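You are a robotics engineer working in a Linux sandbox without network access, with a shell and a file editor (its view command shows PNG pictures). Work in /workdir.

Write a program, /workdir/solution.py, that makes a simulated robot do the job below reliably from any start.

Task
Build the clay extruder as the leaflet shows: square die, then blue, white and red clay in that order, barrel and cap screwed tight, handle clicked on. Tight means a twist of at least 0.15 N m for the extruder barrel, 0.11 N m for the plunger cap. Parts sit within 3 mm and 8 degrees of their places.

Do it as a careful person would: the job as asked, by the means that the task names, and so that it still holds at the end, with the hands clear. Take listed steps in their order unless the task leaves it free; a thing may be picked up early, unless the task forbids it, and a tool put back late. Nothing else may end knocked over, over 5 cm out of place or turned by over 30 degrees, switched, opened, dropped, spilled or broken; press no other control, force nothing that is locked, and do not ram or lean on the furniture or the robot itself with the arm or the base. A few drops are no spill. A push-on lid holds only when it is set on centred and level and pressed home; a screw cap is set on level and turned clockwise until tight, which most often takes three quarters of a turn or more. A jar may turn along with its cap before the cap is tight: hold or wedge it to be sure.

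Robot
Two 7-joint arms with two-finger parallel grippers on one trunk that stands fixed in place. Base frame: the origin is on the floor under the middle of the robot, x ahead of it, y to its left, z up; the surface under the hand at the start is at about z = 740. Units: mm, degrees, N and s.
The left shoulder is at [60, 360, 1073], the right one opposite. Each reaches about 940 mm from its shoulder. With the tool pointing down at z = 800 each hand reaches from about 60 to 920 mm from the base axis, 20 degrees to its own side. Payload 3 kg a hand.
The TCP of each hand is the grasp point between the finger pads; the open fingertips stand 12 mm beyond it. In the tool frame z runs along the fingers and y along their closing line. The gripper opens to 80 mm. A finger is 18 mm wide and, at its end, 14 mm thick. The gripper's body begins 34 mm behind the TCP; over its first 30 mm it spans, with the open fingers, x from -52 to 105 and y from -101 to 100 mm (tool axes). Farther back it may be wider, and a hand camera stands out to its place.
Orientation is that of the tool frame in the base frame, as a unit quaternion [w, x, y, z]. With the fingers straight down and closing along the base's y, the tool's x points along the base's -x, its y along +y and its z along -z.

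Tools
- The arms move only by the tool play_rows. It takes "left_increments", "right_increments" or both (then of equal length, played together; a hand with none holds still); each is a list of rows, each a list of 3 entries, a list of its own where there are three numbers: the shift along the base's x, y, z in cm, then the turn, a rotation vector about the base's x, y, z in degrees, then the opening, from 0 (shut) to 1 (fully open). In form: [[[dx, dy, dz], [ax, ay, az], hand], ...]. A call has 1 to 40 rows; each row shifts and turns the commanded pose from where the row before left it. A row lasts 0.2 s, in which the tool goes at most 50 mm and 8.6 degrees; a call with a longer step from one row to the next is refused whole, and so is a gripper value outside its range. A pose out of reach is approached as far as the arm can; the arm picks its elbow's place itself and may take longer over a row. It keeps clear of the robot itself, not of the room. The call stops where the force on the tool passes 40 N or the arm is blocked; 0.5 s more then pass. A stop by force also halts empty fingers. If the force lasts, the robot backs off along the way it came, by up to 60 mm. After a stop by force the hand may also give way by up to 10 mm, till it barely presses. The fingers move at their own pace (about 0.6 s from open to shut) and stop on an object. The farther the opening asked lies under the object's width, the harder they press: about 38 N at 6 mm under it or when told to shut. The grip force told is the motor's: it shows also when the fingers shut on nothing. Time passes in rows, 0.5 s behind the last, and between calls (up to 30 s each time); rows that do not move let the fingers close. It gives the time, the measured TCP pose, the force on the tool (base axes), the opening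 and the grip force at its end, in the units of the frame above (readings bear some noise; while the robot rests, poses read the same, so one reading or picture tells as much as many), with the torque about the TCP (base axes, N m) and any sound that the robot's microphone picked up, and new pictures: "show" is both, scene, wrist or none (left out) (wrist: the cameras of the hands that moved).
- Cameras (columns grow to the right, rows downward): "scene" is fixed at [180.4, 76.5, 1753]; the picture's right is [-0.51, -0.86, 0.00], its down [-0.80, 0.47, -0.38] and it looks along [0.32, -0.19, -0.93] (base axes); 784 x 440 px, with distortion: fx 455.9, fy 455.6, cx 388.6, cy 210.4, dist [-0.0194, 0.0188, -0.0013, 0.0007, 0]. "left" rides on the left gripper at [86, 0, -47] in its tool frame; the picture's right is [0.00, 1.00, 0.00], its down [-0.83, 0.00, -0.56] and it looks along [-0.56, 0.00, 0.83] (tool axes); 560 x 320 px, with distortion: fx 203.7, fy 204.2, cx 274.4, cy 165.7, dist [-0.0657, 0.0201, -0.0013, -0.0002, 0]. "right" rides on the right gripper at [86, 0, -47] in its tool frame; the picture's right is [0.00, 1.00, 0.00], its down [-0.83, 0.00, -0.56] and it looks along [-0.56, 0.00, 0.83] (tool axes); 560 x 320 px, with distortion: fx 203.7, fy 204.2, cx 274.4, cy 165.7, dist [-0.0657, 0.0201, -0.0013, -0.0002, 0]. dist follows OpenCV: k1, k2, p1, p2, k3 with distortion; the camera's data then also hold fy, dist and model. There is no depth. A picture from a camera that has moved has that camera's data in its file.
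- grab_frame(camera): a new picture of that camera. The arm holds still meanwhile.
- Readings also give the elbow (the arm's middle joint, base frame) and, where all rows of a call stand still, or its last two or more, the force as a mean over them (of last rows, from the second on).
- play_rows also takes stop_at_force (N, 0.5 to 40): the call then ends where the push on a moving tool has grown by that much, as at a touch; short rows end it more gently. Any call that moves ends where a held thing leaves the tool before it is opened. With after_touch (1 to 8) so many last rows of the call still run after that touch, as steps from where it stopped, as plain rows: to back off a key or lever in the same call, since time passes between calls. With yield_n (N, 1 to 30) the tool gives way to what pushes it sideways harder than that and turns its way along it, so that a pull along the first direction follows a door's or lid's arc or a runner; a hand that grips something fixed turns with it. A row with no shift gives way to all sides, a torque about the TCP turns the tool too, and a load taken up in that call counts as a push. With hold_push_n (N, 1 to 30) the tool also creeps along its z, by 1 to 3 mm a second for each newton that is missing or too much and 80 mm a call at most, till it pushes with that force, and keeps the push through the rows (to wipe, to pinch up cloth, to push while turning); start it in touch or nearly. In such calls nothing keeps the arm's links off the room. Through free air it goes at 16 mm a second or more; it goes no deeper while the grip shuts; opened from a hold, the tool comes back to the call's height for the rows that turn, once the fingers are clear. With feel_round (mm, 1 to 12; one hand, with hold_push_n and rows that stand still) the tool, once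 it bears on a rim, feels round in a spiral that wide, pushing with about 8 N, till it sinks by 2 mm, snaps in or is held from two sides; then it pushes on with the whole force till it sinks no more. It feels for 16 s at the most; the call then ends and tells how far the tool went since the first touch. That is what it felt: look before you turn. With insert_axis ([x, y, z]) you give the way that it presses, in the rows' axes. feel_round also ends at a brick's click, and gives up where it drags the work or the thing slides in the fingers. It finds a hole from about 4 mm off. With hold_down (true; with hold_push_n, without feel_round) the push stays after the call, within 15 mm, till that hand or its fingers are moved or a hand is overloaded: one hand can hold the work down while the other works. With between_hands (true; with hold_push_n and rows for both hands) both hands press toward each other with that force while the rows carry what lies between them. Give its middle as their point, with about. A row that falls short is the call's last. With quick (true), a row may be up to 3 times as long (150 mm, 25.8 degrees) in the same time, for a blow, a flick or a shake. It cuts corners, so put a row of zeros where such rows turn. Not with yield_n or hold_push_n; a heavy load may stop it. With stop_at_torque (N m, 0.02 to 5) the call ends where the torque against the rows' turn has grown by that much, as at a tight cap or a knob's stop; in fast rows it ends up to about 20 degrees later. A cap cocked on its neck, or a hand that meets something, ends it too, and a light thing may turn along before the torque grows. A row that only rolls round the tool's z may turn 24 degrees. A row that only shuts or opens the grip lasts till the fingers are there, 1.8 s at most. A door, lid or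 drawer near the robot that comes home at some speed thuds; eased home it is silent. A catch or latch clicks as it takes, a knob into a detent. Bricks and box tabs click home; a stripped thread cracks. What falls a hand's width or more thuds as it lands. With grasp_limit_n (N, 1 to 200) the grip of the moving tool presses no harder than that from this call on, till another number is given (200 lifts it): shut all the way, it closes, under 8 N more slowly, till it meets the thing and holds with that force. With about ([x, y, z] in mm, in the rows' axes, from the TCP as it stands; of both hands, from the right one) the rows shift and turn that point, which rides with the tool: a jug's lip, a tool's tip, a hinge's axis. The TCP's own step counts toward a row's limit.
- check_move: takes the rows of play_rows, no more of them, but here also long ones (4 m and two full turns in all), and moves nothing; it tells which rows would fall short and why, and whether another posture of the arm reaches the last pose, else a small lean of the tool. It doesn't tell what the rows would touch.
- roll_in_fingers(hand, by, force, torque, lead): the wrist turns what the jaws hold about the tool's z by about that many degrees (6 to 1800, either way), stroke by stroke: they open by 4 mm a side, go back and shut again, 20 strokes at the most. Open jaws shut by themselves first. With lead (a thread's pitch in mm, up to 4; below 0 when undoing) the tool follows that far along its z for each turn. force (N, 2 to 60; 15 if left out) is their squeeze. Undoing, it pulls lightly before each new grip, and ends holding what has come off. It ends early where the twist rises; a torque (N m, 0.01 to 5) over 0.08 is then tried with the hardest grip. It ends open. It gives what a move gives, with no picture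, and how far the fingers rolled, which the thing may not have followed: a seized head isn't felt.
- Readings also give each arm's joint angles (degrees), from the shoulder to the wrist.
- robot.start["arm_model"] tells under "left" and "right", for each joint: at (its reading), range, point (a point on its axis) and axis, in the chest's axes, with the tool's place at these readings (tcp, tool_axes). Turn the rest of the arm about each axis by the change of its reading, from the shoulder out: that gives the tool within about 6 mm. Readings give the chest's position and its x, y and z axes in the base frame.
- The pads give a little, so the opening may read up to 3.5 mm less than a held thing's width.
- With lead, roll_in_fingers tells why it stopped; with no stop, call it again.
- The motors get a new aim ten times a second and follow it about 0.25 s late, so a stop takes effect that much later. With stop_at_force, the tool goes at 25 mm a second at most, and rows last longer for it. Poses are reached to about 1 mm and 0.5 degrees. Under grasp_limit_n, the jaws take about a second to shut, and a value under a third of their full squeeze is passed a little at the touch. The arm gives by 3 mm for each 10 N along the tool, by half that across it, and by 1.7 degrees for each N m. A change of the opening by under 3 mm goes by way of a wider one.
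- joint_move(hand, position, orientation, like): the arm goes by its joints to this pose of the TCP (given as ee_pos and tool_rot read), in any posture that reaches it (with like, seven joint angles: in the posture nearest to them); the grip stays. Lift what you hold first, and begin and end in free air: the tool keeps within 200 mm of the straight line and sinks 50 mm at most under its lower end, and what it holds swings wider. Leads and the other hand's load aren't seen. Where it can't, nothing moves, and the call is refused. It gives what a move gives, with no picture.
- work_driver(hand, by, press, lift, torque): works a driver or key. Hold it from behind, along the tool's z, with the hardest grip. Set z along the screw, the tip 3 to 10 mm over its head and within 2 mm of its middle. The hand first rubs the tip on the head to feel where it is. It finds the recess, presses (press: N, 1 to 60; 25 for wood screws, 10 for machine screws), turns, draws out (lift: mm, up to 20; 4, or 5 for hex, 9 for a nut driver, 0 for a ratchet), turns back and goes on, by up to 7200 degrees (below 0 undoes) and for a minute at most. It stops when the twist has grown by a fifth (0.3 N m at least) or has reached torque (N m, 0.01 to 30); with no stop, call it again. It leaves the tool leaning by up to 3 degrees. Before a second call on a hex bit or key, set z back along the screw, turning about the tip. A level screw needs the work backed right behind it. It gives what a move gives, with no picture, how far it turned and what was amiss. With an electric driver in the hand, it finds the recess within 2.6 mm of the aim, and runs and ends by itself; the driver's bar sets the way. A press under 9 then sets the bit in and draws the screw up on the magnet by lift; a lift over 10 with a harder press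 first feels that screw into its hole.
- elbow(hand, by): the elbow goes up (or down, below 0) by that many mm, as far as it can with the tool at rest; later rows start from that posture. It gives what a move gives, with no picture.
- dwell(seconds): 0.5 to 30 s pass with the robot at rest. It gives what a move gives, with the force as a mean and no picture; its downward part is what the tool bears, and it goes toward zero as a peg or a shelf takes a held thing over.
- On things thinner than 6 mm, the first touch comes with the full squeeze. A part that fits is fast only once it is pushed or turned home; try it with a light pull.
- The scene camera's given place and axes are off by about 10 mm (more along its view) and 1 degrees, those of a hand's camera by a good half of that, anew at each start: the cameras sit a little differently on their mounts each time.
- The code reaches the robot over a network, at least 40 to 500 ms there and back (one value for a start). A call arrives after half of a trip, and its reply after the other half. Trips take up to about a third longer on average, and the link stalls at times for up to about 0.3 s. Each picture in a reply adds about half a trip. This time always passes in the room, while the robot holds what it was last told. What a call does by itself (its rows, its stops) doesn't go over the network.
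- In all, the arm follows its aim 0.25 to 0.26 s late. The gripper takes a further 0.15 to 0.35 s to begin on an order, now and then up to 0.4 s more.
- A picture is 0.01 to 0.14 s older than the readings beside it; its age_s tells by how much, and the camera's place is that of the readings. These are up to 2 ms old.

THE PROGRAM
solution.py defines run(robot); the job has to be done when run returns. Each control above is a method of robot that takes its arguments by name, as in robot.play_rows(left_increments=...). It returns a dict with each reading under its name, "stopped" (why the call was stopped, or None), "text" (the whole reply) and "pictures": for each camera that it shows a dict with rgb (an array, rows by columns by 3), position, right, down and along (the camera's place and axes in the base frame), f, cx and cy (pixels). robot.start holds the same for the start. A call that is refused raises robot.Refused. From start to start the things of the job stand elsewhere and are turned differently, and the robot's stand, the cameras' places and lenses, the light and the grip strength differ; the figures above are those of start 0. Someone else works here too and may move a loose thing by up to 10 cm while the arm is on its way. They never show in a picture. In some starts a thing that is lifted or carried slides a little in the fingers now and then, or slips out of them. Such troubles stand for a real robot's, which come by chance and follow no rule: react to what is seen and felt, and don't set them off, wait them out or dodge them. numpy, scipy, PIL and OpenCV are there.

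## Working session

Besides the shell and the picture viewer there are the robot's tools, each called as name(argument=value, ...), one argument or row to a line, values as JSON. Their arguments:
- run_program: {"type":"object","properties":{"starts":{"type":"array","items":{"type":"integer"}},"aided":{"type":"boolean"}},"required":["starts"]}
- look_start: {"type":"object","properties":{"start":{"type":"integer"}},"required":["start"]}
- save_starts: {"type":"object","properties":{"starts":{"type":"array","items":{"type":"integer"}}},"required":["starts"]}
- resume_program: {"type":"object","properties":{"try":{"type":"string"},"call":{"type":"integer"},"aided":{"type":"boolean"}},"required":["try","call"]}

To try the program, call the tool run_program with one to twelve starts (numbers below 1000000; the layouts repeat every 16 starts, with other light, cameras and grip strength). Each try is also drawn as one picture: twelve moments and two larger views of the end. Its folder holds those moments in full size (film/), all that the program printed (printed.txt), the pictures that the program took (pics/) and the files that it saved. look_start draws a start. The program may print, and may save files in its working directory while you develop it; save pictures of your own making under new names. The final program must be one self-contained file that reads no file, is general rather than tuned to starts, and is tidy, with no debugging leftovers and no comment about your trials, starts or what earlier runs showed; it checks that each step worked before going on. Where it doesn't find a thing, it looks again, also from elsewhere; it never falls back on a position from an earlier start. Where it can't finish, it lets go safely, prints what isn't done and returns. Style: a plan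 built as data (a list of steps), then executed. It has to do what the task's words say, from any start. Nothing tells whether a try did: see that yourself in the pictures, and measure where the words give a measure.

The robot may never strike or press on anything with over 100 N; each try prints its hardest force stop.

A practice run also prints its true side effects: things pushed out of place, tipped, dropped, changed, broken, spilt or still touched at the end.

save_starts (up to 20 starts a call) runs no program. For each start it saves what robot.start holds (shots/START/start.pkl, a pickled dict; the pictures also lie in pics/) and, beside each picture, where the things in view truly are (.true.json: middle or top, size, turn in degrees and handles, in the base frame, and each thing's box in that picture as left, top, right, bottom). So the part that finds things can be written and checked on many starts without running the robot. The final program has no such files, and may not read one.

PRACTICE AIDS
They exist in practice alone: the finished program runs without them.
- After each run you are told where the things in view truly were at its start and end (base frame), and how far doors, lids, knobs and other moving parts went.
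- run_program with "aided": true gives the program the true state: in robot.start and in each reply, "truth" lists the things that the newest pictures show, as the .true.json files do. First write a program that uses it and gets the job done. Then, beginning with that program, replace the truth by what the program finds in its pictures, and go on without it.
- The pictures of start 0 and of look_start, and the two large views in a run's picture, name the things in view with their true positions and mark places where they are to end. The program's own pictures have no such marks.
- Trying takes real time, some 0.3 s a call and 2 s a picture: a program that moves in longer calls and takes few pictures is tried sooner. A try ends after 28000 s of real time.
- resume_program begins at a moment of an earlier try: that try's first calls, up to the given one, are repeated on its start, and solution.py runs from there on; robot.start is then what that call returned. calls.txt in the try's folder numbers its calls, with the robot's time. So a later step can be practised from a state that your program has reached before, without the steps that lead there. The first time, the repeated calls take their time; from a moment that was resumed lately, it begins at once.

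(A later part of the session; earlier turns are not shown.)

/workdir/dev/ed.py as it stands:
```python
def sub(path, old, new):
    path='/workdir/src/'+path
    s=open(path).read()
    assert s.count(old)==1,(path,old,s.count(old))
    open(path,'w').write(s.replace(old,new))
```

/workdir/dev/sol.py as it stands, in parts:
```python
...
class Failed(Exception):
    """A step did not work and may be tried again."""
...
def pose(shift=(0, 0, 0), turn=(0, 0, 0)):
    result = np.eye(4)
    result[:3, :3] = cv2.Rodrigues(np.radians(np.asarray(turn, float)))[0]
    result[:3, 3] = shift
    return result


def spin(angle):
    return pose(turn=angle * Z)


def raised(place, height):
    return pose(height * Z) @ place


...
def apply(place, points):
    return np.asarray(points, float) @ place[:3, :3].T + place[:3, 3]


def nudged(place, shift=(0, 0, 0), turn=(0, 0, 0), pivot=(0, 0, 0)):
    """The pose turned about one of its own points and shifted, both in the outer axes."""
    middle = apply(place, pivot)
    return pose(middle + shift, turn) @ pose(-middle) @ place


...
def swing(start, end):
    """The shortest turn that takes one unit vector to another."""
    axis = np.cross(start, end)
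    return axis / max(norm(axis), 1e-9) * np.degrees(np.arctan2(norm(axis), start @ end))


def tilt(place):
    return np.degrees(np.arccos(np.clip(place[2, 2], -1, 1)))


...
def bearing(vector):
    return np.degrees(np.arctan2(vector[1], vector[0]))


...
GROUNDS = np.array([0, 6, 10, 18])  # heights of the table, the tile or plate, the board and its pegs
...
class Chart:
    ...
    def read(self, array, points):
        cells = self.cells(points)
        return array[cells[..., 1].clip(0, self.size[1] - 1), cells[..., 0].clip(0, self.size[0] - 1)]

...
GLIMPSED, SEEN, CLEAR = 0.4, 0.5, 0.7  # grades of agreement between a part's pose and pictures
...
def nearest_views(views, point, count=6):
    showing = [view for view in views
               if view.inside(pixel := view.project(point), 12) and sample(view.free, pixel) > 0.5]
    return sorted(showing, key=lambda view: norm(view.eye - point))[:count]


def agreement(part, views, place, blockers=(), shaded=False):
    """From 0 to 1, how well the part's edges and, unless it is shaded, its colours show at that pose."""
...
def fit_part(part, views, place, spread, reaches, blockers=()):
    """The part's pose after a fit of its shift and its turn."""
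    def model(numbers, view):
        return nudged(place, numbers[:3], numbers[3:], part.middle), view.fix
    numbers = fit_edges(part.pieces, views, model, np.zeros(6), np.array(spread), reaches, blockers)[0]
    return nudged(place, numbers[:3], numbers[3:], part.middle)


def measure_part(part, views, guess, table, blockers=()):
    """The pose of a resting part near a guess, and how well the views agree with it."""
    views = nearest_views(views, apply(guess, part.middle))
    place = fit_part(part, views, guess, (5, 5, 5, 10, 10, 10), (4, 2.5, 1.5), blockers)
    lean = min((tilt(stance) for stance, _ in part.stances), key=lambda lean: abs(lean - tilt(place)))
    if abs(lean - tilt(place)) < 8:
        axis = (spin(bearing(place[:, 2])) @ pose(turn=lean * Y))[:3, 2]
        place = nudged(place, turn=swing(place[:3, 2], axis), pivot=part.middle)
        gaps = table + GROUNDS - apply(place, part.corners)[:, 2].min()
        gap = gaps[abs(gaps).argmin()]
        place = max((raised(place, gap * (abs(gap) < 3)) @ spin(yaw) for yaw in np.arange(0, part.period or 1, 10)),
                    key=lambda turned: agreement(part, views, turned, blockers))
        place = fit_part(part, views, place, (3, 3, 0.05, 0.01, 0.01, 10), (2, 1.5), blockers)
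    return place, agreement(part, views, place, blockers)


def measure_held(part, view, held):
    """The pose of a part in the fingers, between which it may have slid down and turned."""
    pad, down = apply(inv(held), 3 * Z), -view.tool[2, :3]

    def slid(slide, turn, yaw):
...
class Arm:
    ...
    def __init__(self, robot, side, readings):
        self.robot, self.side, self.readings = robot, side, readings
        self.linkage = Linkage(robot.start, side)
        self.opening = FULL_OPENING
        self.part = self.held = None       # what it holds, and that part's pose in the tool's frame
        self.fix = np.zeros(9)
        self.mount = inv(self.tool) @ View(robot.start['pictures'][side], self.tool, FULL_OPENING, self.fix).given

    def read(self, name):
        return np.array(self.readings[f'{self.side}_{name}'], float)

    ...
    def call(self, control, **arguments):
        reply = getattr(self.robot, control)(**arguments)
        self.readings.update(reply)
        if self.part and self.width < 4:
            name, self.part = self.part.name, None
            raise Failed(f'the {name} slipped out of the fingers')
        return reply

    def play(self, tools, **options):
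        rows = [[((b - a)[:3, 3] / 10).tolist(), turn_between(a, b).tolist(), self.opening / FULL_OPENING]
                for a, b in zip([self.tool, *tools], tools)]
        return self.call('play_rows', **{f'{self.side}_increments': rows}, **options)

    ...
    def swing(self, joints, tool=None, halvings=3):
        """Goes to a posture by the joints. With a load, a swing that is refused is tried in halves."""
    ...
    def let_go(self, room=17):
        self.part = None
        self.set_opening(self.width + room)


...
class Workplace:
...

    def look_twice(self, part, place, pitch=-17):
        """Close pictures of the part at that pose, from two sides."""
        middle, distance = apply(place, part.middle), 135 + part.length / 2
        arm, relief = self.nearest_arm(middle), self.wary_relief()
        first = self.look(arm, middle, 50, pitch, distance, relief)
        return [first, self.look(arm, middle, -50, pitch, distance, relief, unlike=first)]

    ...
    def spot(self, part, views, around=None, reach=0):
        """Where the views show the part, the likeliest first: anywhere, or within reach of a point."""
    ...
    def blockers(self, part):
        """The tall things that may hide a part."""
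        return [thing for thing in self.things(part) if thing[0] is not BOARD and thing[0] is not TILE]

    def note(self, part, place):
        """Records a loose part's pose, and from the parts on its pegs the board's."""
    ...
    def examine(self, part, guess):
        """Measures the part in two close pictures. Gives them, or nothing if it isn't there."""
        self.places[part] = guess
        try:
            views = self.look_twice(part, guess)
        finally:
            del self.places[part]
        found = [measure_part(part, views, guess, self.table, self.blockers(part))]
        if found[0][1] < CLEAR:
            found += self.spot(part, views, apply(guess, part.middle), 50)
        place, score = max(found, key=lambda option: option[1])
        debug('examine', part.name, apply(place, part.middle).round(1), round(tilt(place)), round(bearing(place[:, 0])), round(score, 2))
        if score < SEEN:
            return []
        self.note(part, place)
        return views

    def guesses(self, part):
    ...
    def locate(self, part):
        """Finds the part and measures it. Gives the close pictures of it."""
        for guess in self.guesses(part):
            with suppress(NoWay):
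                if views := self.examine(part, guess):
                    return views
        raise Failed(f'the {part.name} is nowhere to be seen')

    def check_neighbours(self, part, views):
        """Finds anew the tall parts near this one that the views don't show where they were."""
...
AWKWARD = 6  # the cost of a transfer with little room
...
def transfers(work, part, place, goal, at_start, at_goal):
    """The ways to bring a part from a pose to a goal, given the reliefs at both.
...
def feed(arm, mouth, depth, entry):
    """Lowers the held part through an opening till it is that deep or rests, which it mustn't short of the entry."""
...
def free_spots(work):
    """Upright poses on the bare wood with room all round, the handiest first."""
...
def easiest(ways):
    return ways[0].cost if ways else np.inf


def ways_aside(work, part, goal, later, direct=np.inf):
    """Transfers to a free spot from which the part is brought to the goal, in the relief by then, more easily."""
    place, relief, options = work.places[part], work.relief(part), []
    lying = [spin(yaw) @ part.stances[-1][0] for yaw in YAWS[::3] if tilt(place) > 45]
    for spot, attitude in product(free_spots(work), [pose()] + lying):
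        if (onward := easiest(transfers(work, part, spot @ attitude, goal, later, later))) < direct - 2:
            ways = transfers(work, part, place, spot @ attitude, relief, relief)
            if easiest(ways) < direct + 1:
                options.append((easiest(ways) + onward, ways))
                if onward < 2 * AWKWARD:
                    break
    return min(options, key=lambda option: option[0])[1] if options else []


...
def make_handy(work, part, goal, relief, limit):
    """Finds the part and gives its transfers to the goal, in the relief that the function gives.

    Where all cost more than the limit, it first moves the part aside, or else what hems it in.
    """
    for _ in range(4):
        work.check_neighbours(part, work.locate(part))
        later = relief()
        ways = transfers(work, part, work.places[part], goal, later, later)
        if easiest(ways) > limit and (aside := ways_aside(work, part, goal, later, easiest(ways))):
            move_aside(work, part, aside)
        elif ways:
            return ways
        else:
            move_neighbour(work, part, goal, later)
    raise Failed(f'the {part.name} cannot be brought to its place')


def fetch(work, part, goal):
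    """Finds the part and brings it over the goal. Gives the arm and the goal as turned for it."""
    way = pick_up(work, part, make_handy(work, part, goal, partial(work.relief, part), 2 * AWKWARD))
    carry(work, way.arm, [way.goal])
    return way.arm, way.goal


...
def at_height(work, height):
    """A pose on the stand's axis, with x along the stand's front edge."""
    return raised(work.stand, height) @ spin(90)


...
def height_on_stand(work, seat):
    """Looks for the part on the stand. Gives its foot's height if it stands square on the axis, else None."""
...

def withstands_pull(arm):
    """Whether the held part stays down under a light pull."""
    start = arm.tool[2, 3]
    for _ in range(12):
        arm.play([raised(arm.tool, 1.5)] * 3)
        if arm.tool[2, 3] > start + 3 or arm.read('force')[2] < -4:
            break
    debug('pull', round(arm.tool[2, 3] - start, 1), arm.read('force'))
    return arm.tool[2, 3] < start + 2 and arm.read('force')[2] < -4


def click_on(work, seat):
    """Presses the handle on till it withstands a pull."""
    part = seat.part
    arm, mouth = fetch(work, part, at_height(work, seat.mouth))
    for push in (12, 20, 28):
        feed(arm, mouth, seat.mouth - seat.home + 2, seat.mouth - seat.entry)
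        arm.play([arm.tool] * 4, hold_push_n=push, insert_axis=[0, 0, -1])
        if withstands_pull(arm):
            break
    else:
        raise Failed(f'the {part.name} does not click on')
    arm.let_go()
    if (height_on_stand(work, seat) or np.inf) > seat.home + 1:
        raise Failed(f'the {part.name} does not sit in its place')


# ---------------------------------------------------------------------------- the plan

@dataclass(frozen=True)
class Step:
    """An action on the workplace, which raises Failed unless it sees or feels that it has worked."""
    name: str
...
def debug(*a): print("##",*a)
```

View /tmp/m.png

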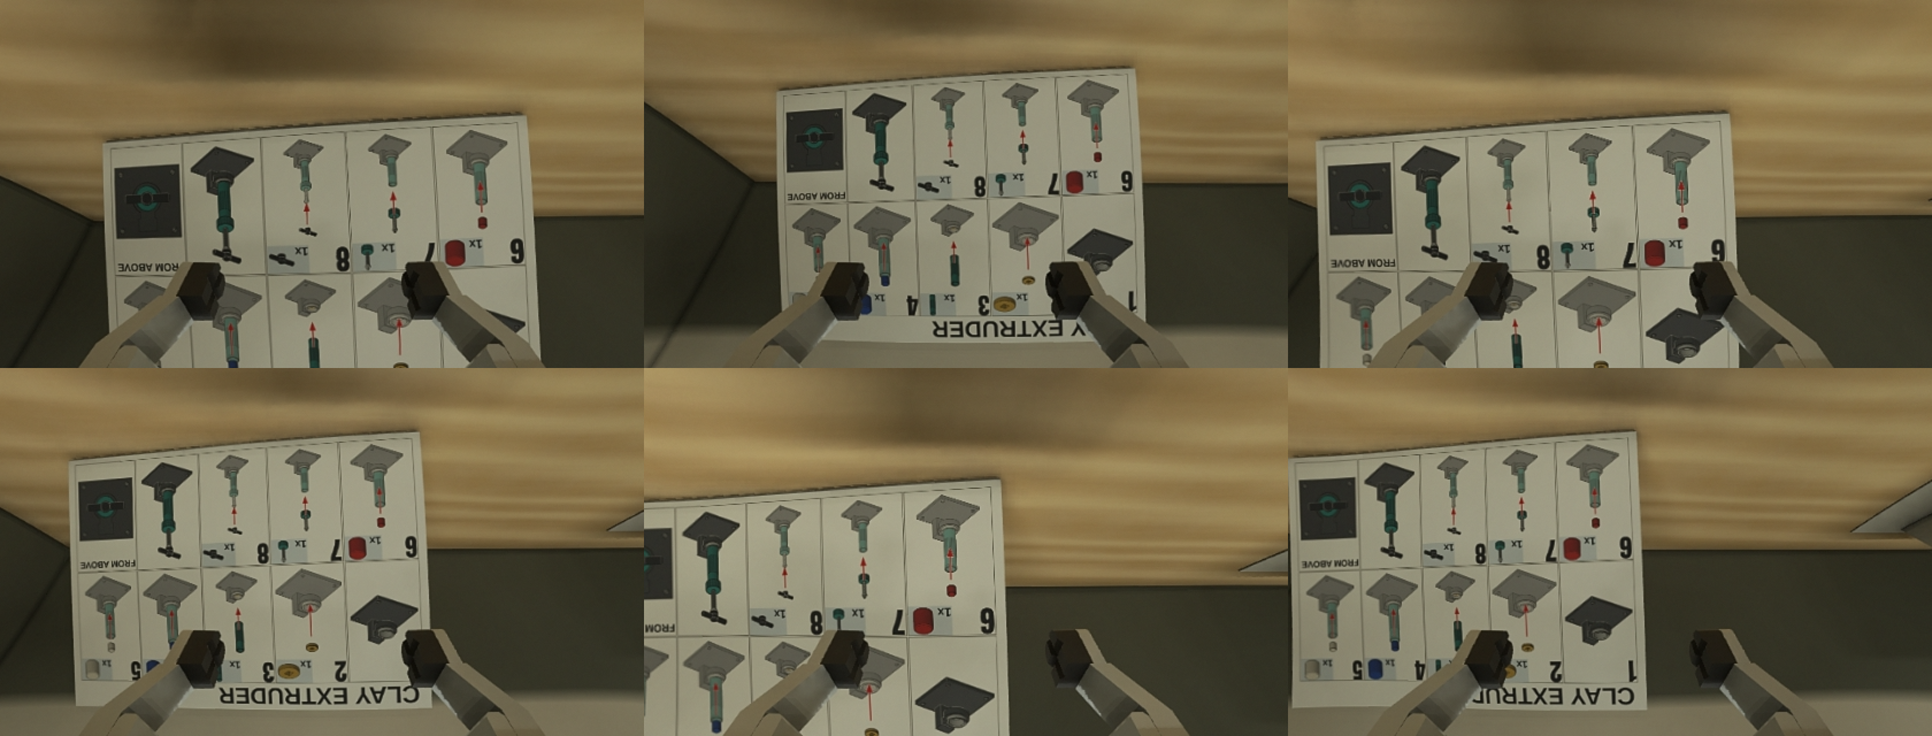

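```bash
cd /workdir && for r in runs/01[89]_start* runs/02[0-37]_start*; do echo -n "${r:5}: "; grep -oE "TROUBLE.*" $r/out.txt | sed 's/TROUBLE the //' | cut -c1-50| tr '\n' '|'; echo; done; echo; for r in runs/02[2-7]_start*; do echo -n "${r:5}: B "; grep -oE "\('extruder', \[[0-9., -]*84[0-9].0\], [-0-9.]*" $r/out.txt | awk '{printf "%d ", $NF}'; echo -n " C "; grep -oE "\('plunger ', \[[0-9., -]*92[0-9].0\], [-0-9.]*" $r/out.txt | awk '{printf "%d ", $NF}'; grep -oE "## tighten cap stopped in row [0-9]+" $r/out.txt | awk '{printf " T%d", $NF}'; echo; done
```

```text
018_start32: 
018_start47: square die slipped out of the fingers|square die does not sit in the fingers as it shoul|barrel slipped out of the fingers|TROUBLE no free way to the red clay|TROUBLE no free way to the red clay|TROUBLE no free way to the red clay|TROUBLE no free way to the red clay|
019_start35: white clay does not sit in the fingers as it shoul|white clay is no longer where it was|white clay is no longer where it was|
019_start47: white clay does not sit in the fingers as it shoul|white clay does not sit in the fingers as it shoul|white clay does not sit in the fingers as it shoul|white clay does not sit in the fingers as it shoul|white clay does not sit in the fingers as it shoul|white clay does not sit in the fingers as it shoul|
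020_start34: blue clay is no longer where it was|TROUBLE no free way for the left arm|barrel does not go in|
020_start39: TROUBLE no free way for the left arm|
020_start41: white clay is no longer where it was|TROUBLE no free way for the right arm|TROUBLE no free way for the right arm|TROUBLE no free way for the right arm|
020_start47: 
021_start33: 
021_start40: 
021_start45: 
021_start46: blue clay lies where it cannot be gripped|blue clay lies where it cannot be gripped|blue clay lies where it cannot be gripped|blue clay lies where it cannot be gripped|blue clay lies where it cannot be gripped|blue clay lies where it cannot be gripped|
022_start36: red clay is no longer where it was|
022_start37: 
022_start38: barrel slipped out of the fingers|blue clay is no longer where it was|
022_start42: square die slipped out of the fingers|
023_start43: 
023_start44: blue clay is no longer where it was|
023_start46: blue clay is no longer where it was|handle slipped out of the fingers|
023_start62: cap does not get tight|
027_start64: 
027_start65: 
027_start66: 
027_start67: blue clay cannot be brought to its place|white clay slipped out of the fingers|
027_start68: blue clay is no longer where it was|
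027_start69: 
027_start70: 
027_start71: square die slipped out of the fingers|

022_start36: B -96 -106 -107 -110  C 64 76 60  T12
022_start37: B -100 -109 -110 -113  C 32 44 28  T12
022_start38: B -93 -102 -103 -107  C -92 -80 -97  T13
022_start42: B -120 -136 -137  C 145 157 144  T11
023_start43: B -86 -97 -100  C 27 40 24  T13
023_start44: B -87 -97 -101  C 99 107 94 95  T10
023_start46: B -89 -100 -103  C 159 173 156  T13
023_start62: B -103 -111 -114 -117  C 154 166 160 149  T11
024_start48: B -94 -109 -108 -110  C -77 -63 -77  T12
024_start53: B  C 
025_start52: B  C 
025_start59: B -29 133 132 133  C 
026_start52: B 151 -51 -126 -137 -140  C -86 -73 -89  T12
026_start59: B -160 -1 -159 -170 -173  C -145 -136 -149  T10
027_start64: B -91 -104 -105  C -73 -58 -74  T20
027_start65: B -84 -92 -29 -90 -97  C -89 -136 -158  T15
027_start66: B -72 -81 -83 -85  C 14 27 10  T12
027_start67: B -89 -99 -103  C -95 -82 -99  T13
027_start68: B -94 -101 -100 -109  C 60 72 53  T15
027_start69: B -97 -107 -108 -111  C 29 42 25  T13
027_start70: B -75 -87 -89  C -89 -75 -91  T13
027_start71: B -91 -101 -105  C 9 20 6  T13
```

```bash
cd /workdir && for r in 018_start47 022_start38 022_start42 023_start46 027_start67 027_start71; do echo == $r; grep -B4 -A7 "TROUBLE.*slipped" runs/$r/out.txt | grep -vE "^## (STEP|hole|bore)" | sed "s/the commanded pose[^'\"]*//;s/Tz [-0-9.]*//; s/E -*[0-9]* //" | cut -c1-190 | grep -E "TROUBLE|stopped|w [01]\.|w 1[0-9]\.|w 2[0-9]\.|PIC.*\("; done
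```

```text
== 018_start47
[56] 103s play r 3 {'grasp_limit_n': 200} [415.8, 196.3, 771.7] F [-0.8, 0.3, -0.9]  w 24.0 
[57] 104s play r 6 {'stop_at_force': 15} [415.5, 196.7, 801.8] F [0.0, 0.6, 0.6]  w 0.0 
## TROUBLE the square die slipped out of the fingers
[58] 106s play r 3 {'grasp_limit_n': 200} [416.1, 196.7, 802.1] F [0.2, 0.1, 0.2]  w 17.2 
[59] 107s play r 2  [415.5, 196.4, 831.9] F [0.3, 0.1, 0.2]  w 17.2 
[60] 110s join r 0  [429.6, -349.3, 1079.7] F [-0.1, -0.7, 0.3]  w 17.2 
[62] PIC left [('square d', [417.0, 197.0, 761.0], -100.0, 0)]
[195] 296s play r 3 {'grasp_limit_n': 200} [484.6, 100.6, 840.4] F [0.3, -0.6, -0.3]  w 25.4 
[196] 298s play r 6 {'stop_at_force': 15} [485.1, 100.2, 870.3] F [0.0, 1.5, -1.2]  w 25.0 
[197] 299s play r 1  [485.0, 100.6, 885.0] F [0.7, -0.2, -0.9]  w 0.0 
## TROUBLE the barrel slipped out of the fingers
[198] 300s play r 3 {'grasp_limit_n': 200} [484.9, 100.8, 884.9] F [0.0, 0.7, -0.7]  w 17.3 
[199] 304s join r 0  [429.5, -348.7, 1079.9] F [0.3, -0.5, -0.7]  w 17.3 
[201] PIC left [('extruder', [485.0, 101.0, 802.0], -102.0, 0)]
== 022_start38
[87] 164s play l 3 {'grasp_limit_n': 200} [738.1, 117.9, 845.5] F [0.1, 0.4, -0.3]  w 25.4 
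[88] 166s play l 6 {'stop_at_force': 15} [738.5, 118.8, 876.3] F [-0.4, -0.5, 0.3]  w 26.0 
[89] 168s play l 3  [738.4, 118.6, 892.3] F [-0.1, -0.6, 1.5]  w 0.2 {'stopped': 'stopped in row 3 (left hand): the held thing left the tool; ', 'stopped in row 3 (left hand)': 'the held thi
## TROUBLE the barrel slipped out of the fingers
[90] 169s play l 3 {'grasp_limit_n': 200} [738.4, 118.8, 890.1] F [0.5, -0.4, 0.0]  w 17.1 
[91] 173s join l 0  [429.7, 349.3, 1079.7] F [0.2, 0.0, 0.8]  w 17.1 
[93] PIC right [('extruder', [738.0, 119.0, 802.0], -88.0, 0)]
== 022_start42
[60] 114s play r 3 {'grasp_limit_n': 200} [570.6, 201.4, 769.0] F [0.0, 0.0, 0.6]  w 24.0 
[61] 116s play r 6 {'stop_at_force': 15} [569.7, 200.0, 800.2] F [0.4, 0.2, -0.8]  w 24.0 
[62] 118s play r 4  [568.7, 197.4, 889.9] F [0.3, 0.1, -0.1]  w 0.0 
## TROUBLE the square die slipped out of the fingers
[63] 120s play r 3 {'grasp_limit_n': 200} [568.9, 197.8, 891.0] F [-0.1, -0.3, 0.3]  w 17.1 
[67] PIC right [('square d', [568.0, 196.0, 761.0], -106.0, 0)]
== 023_start46
[318] 685s join r 0  [814.4, -245.5, 862.3] F [-0.5, -0.6, -0.5]  w 0.0 {'stopped': 'stopped (right hand): the held thing left the tool; ', 'stopped (right hand)': 'the held thing left the t
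## TROUBLE the handle slipped out of the fingers
[319] 687s play r 3 {'grasp_limit_n': 200} [814.4, -245.0, 863.7] F [0.5, -0.3, -0.2]  w 17.1 
[320] 688s play r 2  [814.3, -244.6, 893.0] F [0.1, -1.3, 0.2]  w 17.1 
[323] PIC right [('tee hand', [815.0, -244.0, 750.0], 73.0, 0)]
== 027_start67
[297] 604s play l 3 {'grasp_limit_n': 25} [627.9, -121.1, 762.5] F [-1.1, -0.2, 0.2]  w 18.4 
[298] 606s play l 6 {'stop_at_force': 15} [626.7, -120.2, 791.3] F [0.0, 0.8, -0.4]  w 0.0 
## TROUBLE the white clay slipped out of the fingers
[299] 607s play l 3 {'grasp_limit_n': 200} [626.8, -120.3, 791.4] F [-0.3, -0.6, 0.6]  w 16.9 
[300] 609s play l 3  [627.1, -121.1, 849.5] F [0.8, -1.0, 0.0]  w 16.9 
[301] 612s join l 0  [419.2, 385.6, 1090.2] F [-0.4, 0.0, 0.3]  w 16.9 
[303] PIC right [('clay slu', [645.0, -132.0, 750.0], 57.0, 90)]
== 027_start71
[55] 118s play l 3 {'grasp_limit_n': 200} [764.8, 163.9, 771.7] F [0.8, 0.0, 0.3]  w 24.2 
[56] 120s play l 6 {'stop_at_force': 15} [763.2, 164.1, 801.4] F [-0.3, -0.7, -0.3]  w 24.2 
[57] 122s play l 5  [763.0, 163.7, 906.1] F [-0.4, -0.3, -0.9]  w 13.9 {'heard': 'thud'}
[58] 123s join l 0  [763.0, 163.6, 906.5] F [-0.2, 0.4, -1.0]  w 0.4 {'stopped': 'stopped (left hand): the held thing left the tool; ', 'stopped (left hand)': 'the held thing left the tool; 
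## TROUBLE the square die slipped out of the fingers
[59] 125s play l 3 {'grasp_limit_n': 200} [763.0, 163.6, 906.5] F [-0.4, -0.3, -0.3]  w 16.8 
[60] 129s join l 0  [420.1, 384.8, 1090.4] F [-0.3, -0.1, 0.2]  w 16.8 
[62] PIC right [('square d', [760.0, 161.0, 761.0], -108.0, 0)]
```

```bash
cd /workdir/dev && cat ed.py && cat > p25.py <<'E'
from ed import *
# 1 clear the way
sub('g_handle.py','''    for spot, attitude in product(free_spots(work), [pose()] + lying):
        if (onward := easiest(transfers(work, part, spot @ attitude, goal, later, later))) < direct - 2:
            ways = transfers(work, part, place, spot @ attitude, relief, relief)
            if easiest(ways) < direct + 1:
                options.append((easiest(ways) + onward, ways))
                if onward < 2 * AWKWARD:
                    break
    return min(options, key=lambda option: option[0])[1] if options else []
''','''    for spot in free_spots(work):
        for attitude in [pose()] + lying:
            if (onward := easiest(transfers(work, part, spot @ attitude, goal, later, later))) < direct - 2:
                ways = transfers(work, part, place, spot @ attitude, relief, relief)
                if easiest(ways) < direct + 1:
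                    options.append((easiest(ways), onward, ways))
                    if onward < AWKWARD:
                        break
        if any(onward < 2 * AWKWARD for _, onward, _ in options):
            break
    return min(options, key=lambda option: option[0] + option[1])[2] if options else []
''')
sub('g_handle.py','''    for _ in range(4):
        work.check_neighbours(part, work.locate(part))''','''    for tolerated in (limit, 3 * AWKWARD, np.inf, np.inf):
        work.check_neighbours(part, work.locate(part))''')
sub('g_handle.py','if easiest(ways) > limit and (aside','if easiest(ways) >= tolerated and (aside')
# 2 handle
s=open('/workdir/src/h_steps.py').read()
s=s[:s.index('def withstands_pull')]+'''def click_on(work, seat):
    """Presses the handle on till it is heard to snap, and lets go without a pull, which would pop it off."""
    part = seat.part
    arm, mouth = fetch(work, part, at_height(work, seat.mouth))
    arm.last_sound = None
    feed(arm, mouth, seat.mouth - seat.home + 2, seat.mouth - seat.entry)
    for push in (10, 20, 28):
        arm.play([arm.tool] * 4, hold_push_n=push, insert_axis=[0, 0, -1])
        if arm.last_sound == 'snap':
            break
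    else:
        raise Failed(f'the {part.name} does not click on')
    arm.let_go()
    if (height := height_on_stand(work, seat)) is None:
        raise Failed(f'the {part.name} does not sit in its place')
    if height > seat.home + 1 or arm.last_sound == 'pop':
        work.note(part, at_height(work, height))
        raise Failed(f'the {part.name} has come loose')


'''
open('/workdir/src/h_steps.py','w').write(s)
sub('e_motion.py','''        self.fix = np.zeros(9)
''','''        self.last_sound = None
        self.fix = np.zeros(9)
''')
sub('e_motion.py','''        self.readings.update(reply)
''','''        self.readings.update(reply)
        self.last_sound = reply.get('heard') or self.last_sound
''')
# 3 measuring
sub('d_find.py','''def measure_part(part, views, guess, table, blockers=()):
    """The pose of a resting part near a guess, and how well the views agree with it."""
    views = nearest_views(views, apply(guess, part.middle))
    place = fit_part(part, views, guess, (5, 5, 5, 10, 10, 10), (4, 2.5, 1.5), blockers)
    lean = min((tilt(stance) for stance, _ in part.stances), key=lambda lean: abs(lean - tilt(place)))
    if abs(lean - tilt(place)) < 8:
        axis = (spin(bearing(place[:, 2])) @ pose(turn=lean * Y))[:3, 2]
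        place = nudged(place, turn=swing(place[:3, 2], axis), pivot=part.middle)
        gaps = table + GROUNDS - apply(place, part.corners)[:, 2].min()
        gap = gaps[abs(gaps).argmin()]
        place = max((raised(place, gap * (abs(gap) < 3)) @ spin(yaw) for yaw in np.arange(0, part.period or 1, 10)),
                    key=lambda turned: agreement(part, views, turned, blockers))
        place = fit_part(part, views, place, (3, 3, 0.05, 0.01, 0.01, 10), (2, 1.5), blockers)
    return place, agreement(part, views, place, blockers)
''','''def measure_part(part, views, guess, table, blockers=()):
    """The pose of a resting part near a guess, and how well the views agree with it.

    The part is taken to rest in one of its stances, unless a leaning pose clearly fits better.
    """
    views = nearest_views(views, apply(guess, part.middle))
    score = partial(agreement, part, views, blockers=blockers)
    free = fit_part(part, views, guess, (5, 5, 5, 10, 10, 10), (4, 2.5, 1.5), blockers)
    lean = min((tilt(stance) for stance, _ in part.stances), key=lambda lean: abs(lean - tilt(free)))
    axis = (spin(bearing(free[:, 2])) @ pose(turn=lean * Y))[:3, 2]
    place = nudged(free, turn=swing(free[:3, 2], axis), pivot=part.middle)
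    gaps = table + GROUNDS - apply(place, part.corners)[:, 2].min()
    gap = gaps[abs(gaps).argmin()]
    place = raised(place, gap * (abs(gap) < 3))
    place = max((place @ spin(yaw) for yaw in np.arange(0, part.period or 1, 10)), key=score)
    place = fit_part(part, views, place, (3, 3, 0.05, 0.01, 0.01, 10), (2, 1.5), blockers)
    if abs(lean - tilt(free)) > 8 and score(free) > score(place) + 0.1:
        place = free
    return place, score(place)
''')
sub('f_cell.py','''        """Measures the part in two close pictures. Gives them, or nothing if it isn't there."""
        self.places[part] = guess
        try:
            views = self.look_twice(part, guess)
        finally:
            del self.places[part]
        found = [measure_part(part, views, guess, self.table, self.blockers(part))]
        if found[0][1] < CLEAR:
            found += self.spot(part, views, apply(guess, part.middle), 50)
        place, score = max(found, key=lambda option: option[1])
        debug('examine', part.name, apply(place, part.middle).round(1), round(tilt(place)), round(bearing(place[:, 0])), round(score, 2))
        if score < SEEN:
            return []
        self.note(part, place)
        return views
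''','''        """Measures the part in two close pictures, and two more if in doubt. Gives them, or none if it isn't there."""
        views = []
        for pitch in (-17, 15):
            self.places[part] = guess
            try:
                views += self.look_twice(part, guess, pitch)
            finally:
                del self.places[part]
            found = [measure_part(part, views, guess, self.table, self.blockers(part))]
            if found[0][1] < CLEAR:
                found += self.spot(part, views, apply(guess, part.middle), 50)
            place, score = max(found, key=lambda option: option[1])
            debug('examine', part.name, apply(place, part.middle).round(1), round(tilt(place)), round(bearing(place[:, 0])), round(score, 2))
            if score < GLIMPSED or score > CLEAR and norm((place - guess)[:3, 3]) < 25:
                break
            guess = place
        if score < SEEN:
            return []
        self.note(part, place)
        return views
''')
sub('f_cell.py','def look_twice(self, part, place, pitch=-17):','def look_twice(self, part, place, pitch):')
E
python p25.py && ./build.sh dev && python undefined.py sol.py | grep -v 'unused local'
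```

```text
def sub(path, old, new):
    path='/workdir/src/'+path
    s=open(path).read()
    assert s.count(old)==1,(path,old,s.count(old))
    open(path,'w').write(s.replace(old,new))
unused {'run'}
unused methods []
long [227, 1214, 1220, 1319, 1356, 1436, 1476]
```

run_program(
  starts=[72,73,74,75,76,77,78,79],
  aided=true,
)

```text
start 72: the program ran to its end; ended at 802 s after 343 calls; force stops 0; side effects: none; picture: runs/028_start72/film.png
truly, at the start (base frame, mm): square die middle [491.0, 202.0, 761.0], turned -86.0 degrees; clay slug middle [662.0, -210.0, 750.0], turned 50.0 degrees; clay slug middle [384.0, -205.0, 750.0], turned 36.0 degrees; clay slug middle [609.0, 2.0, 750.0], turned 25.0 degrees; extruder barrel middle [577.0, 120.0, 802.0], turned -86.0 degrees; plunger cap middle [663.0, -73.0, 781.0], turned 137.0 degrees; tee handle middle [749.0, -274.0, 750.0], turned 109.0 degrees; triangle die middle [495.0, 145.0, 761.0], turned -86.0 degrees; round die middle [498.0, 88.0, 761.0], turned -86.0 degrees; die board middle [535.0, 147.0, 755.0], turned -86.0 degrees; leaf rod middle [525.0, 288.0, 763.0], turned -103.0 degrees; leaflet middle [828.0, 14.0, 873.0], turned -91.0 degrees; leaf rod middle [600.0, 347.0, 763.0], turned -91.0 degrees; leaf rod middle [525.0, 347.0, 763.0], turned -80.0 degrees; small tile middle [525.0, -300.0, 743.0], turned -90.0 degrees; filler rod middle [605.0, 406.0, 763.0], turned -90.0 degrees
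truly, at the end (base frame, mm): square die middle [560.0, -80.0, 785.0], turned -91.0 degrees; clay slug middle [560.0, -79.0, 798.0], turned 45.0 degrees; clay slug middle [560.0, -80.0, 818.0], turned 33.0 degrees; clay slug middle [560.0, -79.0, 838.0], turned 22.0 degrees; extruder barrel middle [560.0, -80.0, 840.0], turned -91.0 degrees; plunger cap middle [560.0, -80.0, 925.0], turned 130.0 degrees; tee handle middle [560.0, -80.0, 967.0], turned -90.0 degrees; filler rod middle [525.0, 406.0, 763.0], turned -97.0 degrees; leaf rod middle [525.0, 347.0, 763.0], turned -80.0 degrees; filler rod middle [525.0, 463.0, 763.0], turned -85.0 degrees; leaf rod middle [525.0, 288.0, 763.0], turned -103.0 degrees; filler rod middle [525.0, 520.0, 763.0], turned -102.0 degrees; small tile middle [525.0, -300.0, 743.0], turned -90.0 degrees; leaf rod middle [600.0, 347.0, 763.0], turned -91.0 degrees; filler rod middle [605.0, 406.0, 763.0], turned -90.0 degrees; clay work tile middle [565.0, 405.0, 743.0], turned -90.0 degrees
calls 343 real 575 cpu 59

start 73: the program ran to its end; ended at 993 s after 505 calls; force stops 0; side effects: cane leaf5 tipped; cane leaf5 was pushed out of place; picture: runs/028_start73/film.png
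truly, at the start (base frame, mm): square die middle [535.0, 206.0, 761.0], turned -94.0 degrees; clay slug middle [679.0, -302.0, 750.0], turned 44.0 degrees; clay slug middle [675.0, -185.0, 750.0], turned -10.0 degrees; clay slug middle [478.0, -343.0, 750.0], turned 91.0 degrees; extruder barrel middle [609.0, 114.0, 802.0], turned -94.0 degrees; plunger cap middle [529.0, -195.0, 781.0], turned 82.0 degrees; tee handle middle [368.0, -262.0, 750.0], turned 96.0 degrees; triangle die middle [532.0, 149.0, 761.0], turned -94.0 degrees; leaf rod middle [525.0, 288.0, 763.0], turned -103.0 degrees; small tile middle [539.0, -339.0, 743.0], turned -86.0 degrees; die board middle [571.0, 147.0, 755.0], turned -94.0 degrees; round die middle [528.0, 92.0, 761.0], turned -94.0 degrees; leaf rod middle [525.0, 347.0, 763.0], turned -80.0 degrees; leaf rod middle [600.0, 347.0, 763.0], turned -91.0 degrees; filler rod middle [525.0, 406.0, 763.0], turned -97.0 degrees; filler rod middle [605.0, 406.0, 763.0], turned -90.0 degrees
truly, at the end (base frame, mm): square die middle [535.0, 206.0, 761.0], turned -94.0 degrees; clay slug middle [679.0, -302.0, 750.0], turned 44.0 degrees; clay slug middle [675.0, -185.0, 750.0], turned -10.0 degrees; clay slug middle [478.0, -343.0, 750.0], turned 91.0 degrees; extruder barrel middle [610.0, 114.0, 802.0], turned -91.0 degrees; plunger cap middle [529.0, -195.0, 781.0], turned 82.0 degrees; tee handle middle [368.0, -262.0, 750.0], turned 96.0 degrees; filler rod middle [525.0, 406.0, 763.0], turned -97.0 degrees; leaf rod middle [525.0, 347.0, 763.0], turned -80.0 degrees; filler rod middle [525.0, 463.0, 763.0], turned -85.0 degrees; filler rod middle [525.0, 520.0, 763.0], turned -102.0 degrees; small tile middle [539.0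, -339.0, 743.0], turned -86.0 degrees; leaf rod middle [600.0, 347.0, 763.0], turned -91.0 degrees; leaf rod middle [549.0, 282.0, 752.0], turned -111.0 degrees; filler rod middle [605.0, 406.0, 763.0], turned -90.0 degrees; clay work tile middle [565.0, 405.0, 743.0], turned -90.0 degrees
find the stand and the parts: the stand does not show clearly
find the stand and the parts: the stand does not show clearly
find the stand and the parts: the stand does not show clearly
lay the square die in the cup: the barrel is nowhere to be seen
lay the square die in the cup: the square die is nowhere to be seen
lay the square die in the cup: the square die is nowhere to be seen
lay the square die in the cup: the square die is nowhere to be seen
lay the square die in the cup: the square die is nowhere to be seen
lay the square die in the cup: the square die is nowhere to be seen
Not done: lay the square die in the cup; screw the barrel in; drop in the blue clay; drop in the white clay; drop in the red clay; screw the cap on; tighten the cap and the barrel; click the handle on
calls 505 real 702 cpu 154

start 74: the program ran to its end; ended at 780 s after 359 calls; force stops 0; side effects: none; picture: runs/028_start74/film.png
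truly, at the start (base frame, mm): square die middle [571.0, 201.0, 761.0], turned -112.0 degrees; clay slug middle [661.0, -418.0, 750.0], turned 132.0 degrees; clay slug middle [627.0, -277.0, 750.0], turned 73.0 degrees; clay slug middle [547.0, -203.0, 756.0], turned -53.0 degrees; extruder barrel middle [612.0, 90.0, 802.0], turned -112.0 degrees; plunger cap middle [657.0, -170.0, 781.0], turned 146.0 degrees; tee handle middle [679.0, -294.0, 750.0], turned 75.0 degrees; triangle die middle [549.0, 148.0, 761.0], turned -112.0 degrees; round die middle [527.0, 95.0, 761.0], turned -112.0 degrees; die board middle [586.0, 133.0, 755.0], turned -112.0 degrees; leaf rod middle [525.0, 288.0, 763.0], turned -103.0 degrees; leaf rod middle [600.0, 347.0, 763.0], turned -91.0 degrees; leaf rod middle [525.0, 347.0, 763.0], turned -80.0 degrees; small tile middle [520.0, -243.0, 743.0], turned -87.0 degrees; filler rod middle [605.0, 406.0, 763.0], turned -90.0 degrees; filler rod middle [525.0, 406.0, 763.0], turned -97.0 degrees
truly, at the end (base frame, mm): square die middle [560.0, -80.0, 785.0], turned -92.0 degrees; clay slug middle [560.0, -79.0, 798.0], turned 130.0 degrees; clay slug middle [560.0, -80.0, 818.0], turned 64.0 degrees; clay slug middle [561.0, -80.0, 838.0], turned -54.0 degrees; extruder barrel middle [560.0, -80.0, 840.0], turned -127.0 degrees; plunger cap middle [560.0, -80.0, 925.0], turned 148.0 degrees; tee handle middle [560.0, -80.0, 967.0], turned 91.0 degrees; filler rod middle [525.0, 406.0, 763.0], turned -97.0 degrees; leaf rod middle [525.0, 347.0, 763.0], turned -80.0 degrees; filler rod middle [525.0, 463.0, 763.0], turned -85.0 degrees; leaf rod middle [525.0, 288.0, 763.0], turned -103.0 degrees; filler rod middle [525.0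, 520.0, 763.0], turned -102.0 degrees; leaf rod middle [600.0, 347.0, 763.0], turned -91.0 degrees; filler rod middle [605.0, 406.0, 763.0], turned -90.0 degrees; clay work tile middle [565.0, 405.0, 743.0], turned -90.0 degrees; filler rod middle [605.0, 463.0, 763.0], turned -91.0 degrees
find the stand and the parts: the stand does not show clearly
calls 359 real 569 cpu 63

start 75: the program ran to its end; ended at 327 s after 117 calls; force stops 1, the hardest at 40 N; side effects: extruder barrel is still touched; picture: runs/028_start75/film.png
truly, at the start (base frame, mm): square die middle [675.0, 109.0, 761.0], turned -91.0 degrees; clay slug middle [767.0, -183.0, 750.0], turned 96.0 degrees; clay slug middle [502.0, -209.0, 756.0], turned 1.0 degrees; clay slug middle [551.0, -263.0, 756.0], turned -131.0 degrees; extruder barrel middle [753.0, 21.0, 802.0], turned -91.0 degrees; plunger cap middle [681.0, -363.0, 781.0], turned 17.0 degrees; tee handle middle [760.0, -324.0, 750.0], turned -104.0 degrees; small tile middle [542.0, -292.0, 743.0], turned -58.0 degrees; leaf rod middle [625.0, 238.0, 763.0], turned -103.0 degrees; leaf rod middle [625.0, 297.0, 763.0], turned -80.0 degrees; leaf rod middle [700.0, 297.0, 763.0], turned -91.0 degrees; filler rod middle [625.0, 356.0, 763.0], turned -97.0 degrees; triangle die middle [673.0, 52.0, 761.0], turned -91.0 degrees; filler rod middle [705.0, 356.0, 763.0], turned -90.0 degrees; clay work tile middle [665.0, 355.0, 743.0], turned -90.0 degrees; filler rod middle [625.0, 413.0, 763.0], turned -85.0 degrees
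truly, at the end (base frame, mm): square die middle [660.0, -130.0, 785.0], turned -94.0 degrees; clay slug middle [767.0, -183.0, 750.0], turned 96.0 degrees; clay slug middle [502.0, -209.0, 756.0], turned 1.0 degrees; clay slug middle [551.0, -263.0, 756.0], turned -131.0 degrees; extruder barrel middle [660.0, -130.0, 840.0], turned -96.0 degrees; plunger cap middle [681.0, -363.0, 781.0], turned 17.0 degrees; tee handle middle [760.0, -324.0, 750.0], turned -104.0 degrees; round die middle [672.0, -5.0, 761.0], turned -91.0 degrees; triangle die middle [673.0, 52.0, 761.0], turned -91.0 degrees; die board middle [713.0, 52.0, 755.0], turned -91.0 degrees; small tile middle [542.0, -292.0, 743.0], turned -58.0 degrees; leaflet middle [970.0, -47.0, 873.0], turned -97.0 degrees; leaf rod middle [625.0, 238.0, 763.0], turned -103.0 degrees; filler rod middle [625.0, 413.0, 763.0], turned -85.0 degrees; filler rod middle [625.0, 356.0, 763.0], turned -97.0 degrees; filler rod middle [625.0, 470.0, 763.0], turned -102.0 degrees
screw the barrel in: no free way for the right arm
screw the barrel in: no free way for the right arm
screw the barrel in: no free way for the right arm
screw the barrel in: no free way for the right arm
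screw the barrel in: no free way for the right arm
screw the barrel in: no free way for the right arm
Not done: screw the barrel in; drop in the blue clay; drop in the white clay; drop in the red clay; screw the cap on; tighten the cap and the barrel; click the handle on
calls 117 real 471 cpu 205

start 76: the program ran to its end; ended at 787 s after 359 calls; force stops 0; side effects: none; picture: runs/028_start76/film.png
truly, at the start (base frame, mm): square die middle [456.0, 210.0, 761.0], turned -91.0 degrees; clay slug middle [474.0, -10.0, 750.0], turned 99.0 degrees; clay slug middle [585.0, 28.0, 750.0], turned 69.0 degrees; clay slug middle [647.0, -27.0, 750.0], turned 130.0 degrees; extruder barrel middle [535.0, 122.0, 802.0], turned -91.0 degrees; plunger cap middle [340.0, -248.0, 781.0], turned 89.0 degrees; tee handle middle [620.0, -189.0, 750.0], turned 34.0 degrees; leaf rod middle [525.0, 288.0, 763.0], turned -103.0 degrees; triangle die middle [455.0, 153.0, 761.0], turned -91.0 degrees; die board middle [495.0, 153.0, 755.0], turned -91.0 degrees; round die middle [454.0, 97.0, 761.0], turned -91.0 degrees; leaf rod middle [525.0, 347.0, 763.0], turned -80.0 degrees; leaf rod middle [600.0, 347.0, 763.0], turned -91.0 degrees; small tile middle [525.0, -300.0, 743.0], turned -90.0 degrees; filler rod middle [525.0, 406.0, 763.0], turned -97.0 degrees; filler rod middle [605.0, 406.0, 763.0], turned -90.0 degrees
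truly, at the end (base frame, mm): extruder barrel middle [560.0, -80.0, 840.0], turned -101.0 degrees; plunger cap middle [560.0, -80.0, 925.0], turned 79.0 degrees; tee handle middle [560.0, -80.0, 967.0], turned 90.0 degrees; filler rod middle [525.0, 406.0, 763.0], turned -97.0 degrees; leaf rod middle [525.0, 347.0, 763.0], turned -80.0 degrees; filler rod middle [525.0, 463.0, 763.0], turned -85.0 degrees; leaf rod middle [525.0, 288.0, 763.0], turned -103.0 degrees; filler rod middle [525.0, 520.0, 763.0], turned -102.0 degrees; small tile middle [525.0, -300.0, 743.0], turned -90.0 degrees; leaf rod middle [600.0, 347.0, 763.0], turned -91.0 degrees; filler rod middle [605.0, 406.0, 763.0], turned -90.0 degrees; clay work tile middle [565.0, 405.0, 743.0], turned -90.0 degrees; filler rod middle [605.0, 463.0, 763.0], turned -91.0 degrees; filler rod middle [605.0, 520.0, 763.0], turned -93.0 degrees; triangle die middle [455.0, 153.0, 761.0], turned -91.0 degrees; die board middle [495.0, 152.0, 755.0], turned -91.0 degrees
calls 359 real 563 cpu 61

start 77: the program ran to its end; ended at 709 s after 330 calls; force stops 0; side effects: none; picture: runs/028_start77/film.png
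truly, at the start (base frame, mm): square die middle [608.0, 197.0, 761.0], turned -91.0 degrees; clay slug middle [506.0, -38.0, 750.0], turned -71.0 degrees; clay slug middle [779.0, -172.0, 750.0], turned -132.0 degrees; clay slug middle [692.0, -145.0, 750.0], turned 128.0 degrees; extruder barrel middle [686.0, 108.0, 802.0], turned -91.0 degrees; plunger cap middle [725.0, -92.0, 781.0], turned 21.0 degrees; tee handle middle [736.0, -292.0, 750.0], turned -30.0 degrees; triangle die middle [607.0, 140.0, 761.0], turned -91.0 degrees; die board middle [647.0, 139.0, 755.0], turned -91.0 degrees; small tile middle [575.0, -250.0, 743.0], turned -90.0 degrees; round die middle [606.0, 83.0, 761.0], turned -91.0 degrees; leaf rod middle [575.0, 338.0, 763.0], turned -103.0 degrees; leaf rod middle [650.0, 397.0, 763.0], turned -91.0 degrees; leaf rod middle [575.0, 397.0, 763.0], turned -80.0 degrees; filler rod middle [655.0, 456.0, 763.0], turned -90.0 degrees; filler rod middle [575.0, 456.0, 763.0], turned -97.0 degrees
truly, at the end (base frame, mm): clay slug middle [610.0, -29.0, 798.0], turned -47.0 degrees; clay slug middle [610.0, -29.0, 838.0], turned 139.0 degrees; extruder barrel middle [610.0, -30.0, 840.0], turned -101.0 degrees; plunger cap middle [610.0, -30.0, 925.0], turned 19.0 degrees; tee handle middle [610.0, -30.0, 967.0], turned -90.0 degrees; leaf rod middle [575.0, 397.0, 763.0], turned -80.0 degrees; leaf rod middle [575.0, 338.0, 763.0], turned -103.0 degrees; filler rod middle [575.0, 456.0, 763.0], turned -97.0 degrees; filler rod middle [575.0, 513.0, 763.0], turned -85.0 degrees; leaf rod middle [650.0, 397.0, 763.0], turned -91.0 degrees; small tile middle [575.0, -250.0, 743.0], turned -90.0 degrees; clay work tile middle [615.0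, 455.0, 743.0], turned -90.0 degrees; filler rod middle [575.0, 570.0, 763.0], turned -102.0 degrees; filler rod middle [655.0, 456.0, 763.0], turned -90.0 degrees; filler rod middle [655.0, 513.0, 763.0], turned -91.0 degrees; filler rod middle [655.0, 570.0, 763.0], turned -93.0 degrees
calls 330 real 520 cpu 57

start 78: the program ran to its end; ended at 839 s after 367 calls; force stops 0; side effects: none; picture: runs/028_start78/film.png
truly, at the start (base frame, mm): square die middle [560.0, 221.0, 761.0], turned -95.0 degrees; clay slug middle [813.0, -39.0, 750.0], turned -21.0 degrees; clay slug middle [718.0, -403.0, 750.0], turned -7.0 degrees; clay slug middle [662.0, -126.0, 750.0], turned 91.0 degrees; extruder barrel middle [632.0, 128.0, 802.0], turned -95.0 degrees; plunger cap middle [808.0, -144.0, 781.0], turned 153.0 degrees; tee handle middle [813.0, -244.0, 750.0], turned 73.0 degrees; triangle die middle [555.0, 164.0, 761.0], turned -95.0 degrees; round die middle [550.0, 108.0, 761.0], turned -95.0 degrees; die board middle [595.0, 161.0, 755.0], turned -95.0 degrees; small tile middle [675.0, -250.0, 743.0], turned -90.0 degrees; leaf rod middle [675.0, 338.0, 763.0], turned -103.0 degrees; leaf rod middle [675.0, 397.0, 763.0], turned -80.0 degrees; leaf rod middle [750.0, 397.0, 763.0], turned -91.0 degrees; filler rod middle [675.0, 456.0, 763.0], turned -97.0 degrees
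truly, at the end (base frame, mm): square die middle [710.0, -30.0, 785.0], turned -94.0 degrees; clay slug middle [710.0, -29.0, 798.0], turned -41.0 degrees; clay slug middle [710.0, -29.0, 818.0], turned 31.0 degrees; clay slug middle [710.0, -30.0, 838.0], turned 86.0 degrees; extruder barrel middle [710.0, -30.0, 840.0], turned -113.0 degrees; plunger cap middle [710.0, -30.0, 925.0], turned 147.0 degrees; tee handle middle [710.0, -30.0, 967.0], turned 91.0 degrees; leaf rod middle [675.0, 397.0, 763.0], turned -80.0 degrees; leaf rod middle [675.0, 338.0, 763.0], turned -103.0 degrees; triangle die middle [555.0, 164.0, 761.0], turned -95.0 degrees; filler rod middle [675.0, 456.0, 763.0], turned -97.0 degrees; filler rod middle [675.0, 513.0, 763.0], turned -85.0 degrees; die board middle [595.0, 161.0, 755.0], turned -95.0 degrees; round die middle [550.0, 108.0, 761.0], turned -95.0 degrees
drop in the white clay: the fingers missed the white clay
calls 367 real 593 cpu 67

start 79: the program ran to its end; ended at 750 s after 338 calls; force stops 0; side effects: none; picture: runs/028_start79/film.png
truly, at the start (base frame, mm): square die middle [416.0, 197.0, 761.0], turned -97.0 degrees; clay slug middle [461.0, -457.0, 750.0], turned -116.0 degrees; clay slug middle [544.0, -198.0, 750.0], turned 44.0 degrees; clay slug middle [479.0, -287.0, 756.0], turned 91.0 degrees; extruder barrel middle [484.0, 101.0, 802.0], turned -97.0 degrees; plunger cap middle [434.0, -19.0, 781.0], turned 109.0 degrees; tee handle middle [606.0, -174.0, 750.0], turned 84.0 degrees; triangle die middle [409.0, 140.0, 761.0], turned -97.0 degrees; die board middle [449.0, 135.0, 755.0], turned -97.0 degrees; leaf rod middle [525.0, 288.0, 763.0], turned -103.0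 degrees; round die middle [402.0, 84.0, 761.0], turned -97.0 degrees; leaflet middle [810.0, -143.0, 873.0], turned -84.0 degrees; leaf rod middle [525.0, 347.0, 763.0], turned -80.0 degrees; leaf rod middle [600.0, 347.0, 763.0], turned -91.0 degrees; small tile middle [419.0, -244.0, 743.0], turned -54.0 degrees; filler rod middle [525.0, 406.0, 763.0], turned -97.0 degrees
truly, at the end (base frame, mm): square die middle [560.0, -80.0, 785.0], turned -90.0 degrees; clay slug middle [560.0, -80.0, 818.0], turned 46.0 degrees; extruder barrel middle [560.0, -80.0, 840.0], turned -112.0 degrees; plunger cap middle [560.0, -80.0, 925.0], turned 110.0 degrees; tee handle middle [560.0, -80.0, 967.0], turned -90.0 degrees; filler rod middle [525.0, 406.0, 763.0], turned -97.0 degrees; leaf rod middle [525.0, 347.0, 763.0], turned -80.0 degrees; filler rod middle [525.0, 463.0, 763.0], turned -85.0 degrees; leaf rod middle [525.0, 288.0, 763.0], turned -103.0 degrees; filler rod middle [525.0, 520.0, 763.0], turned -102.0 degrees; small tile middle [419.0, -244.0, 743.0], turned -54.0 degrees; leaf rod middle [600.0, 347.0, 763.0], turned -91.0 degrees; filler rod middle [605.0, 406.0, 763.0], turned -90.0 degrees; clay work tile middle [565.0, 405.0, 743.0], turned -90.0 degrees; filler rod middle [605.0, 463.0, 763.0], turned -91.0 degrees; filler rod middle [605.0, 520.0, 763.0], turned -93.0 degrees
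calls 338 real 540 cpu 60
```

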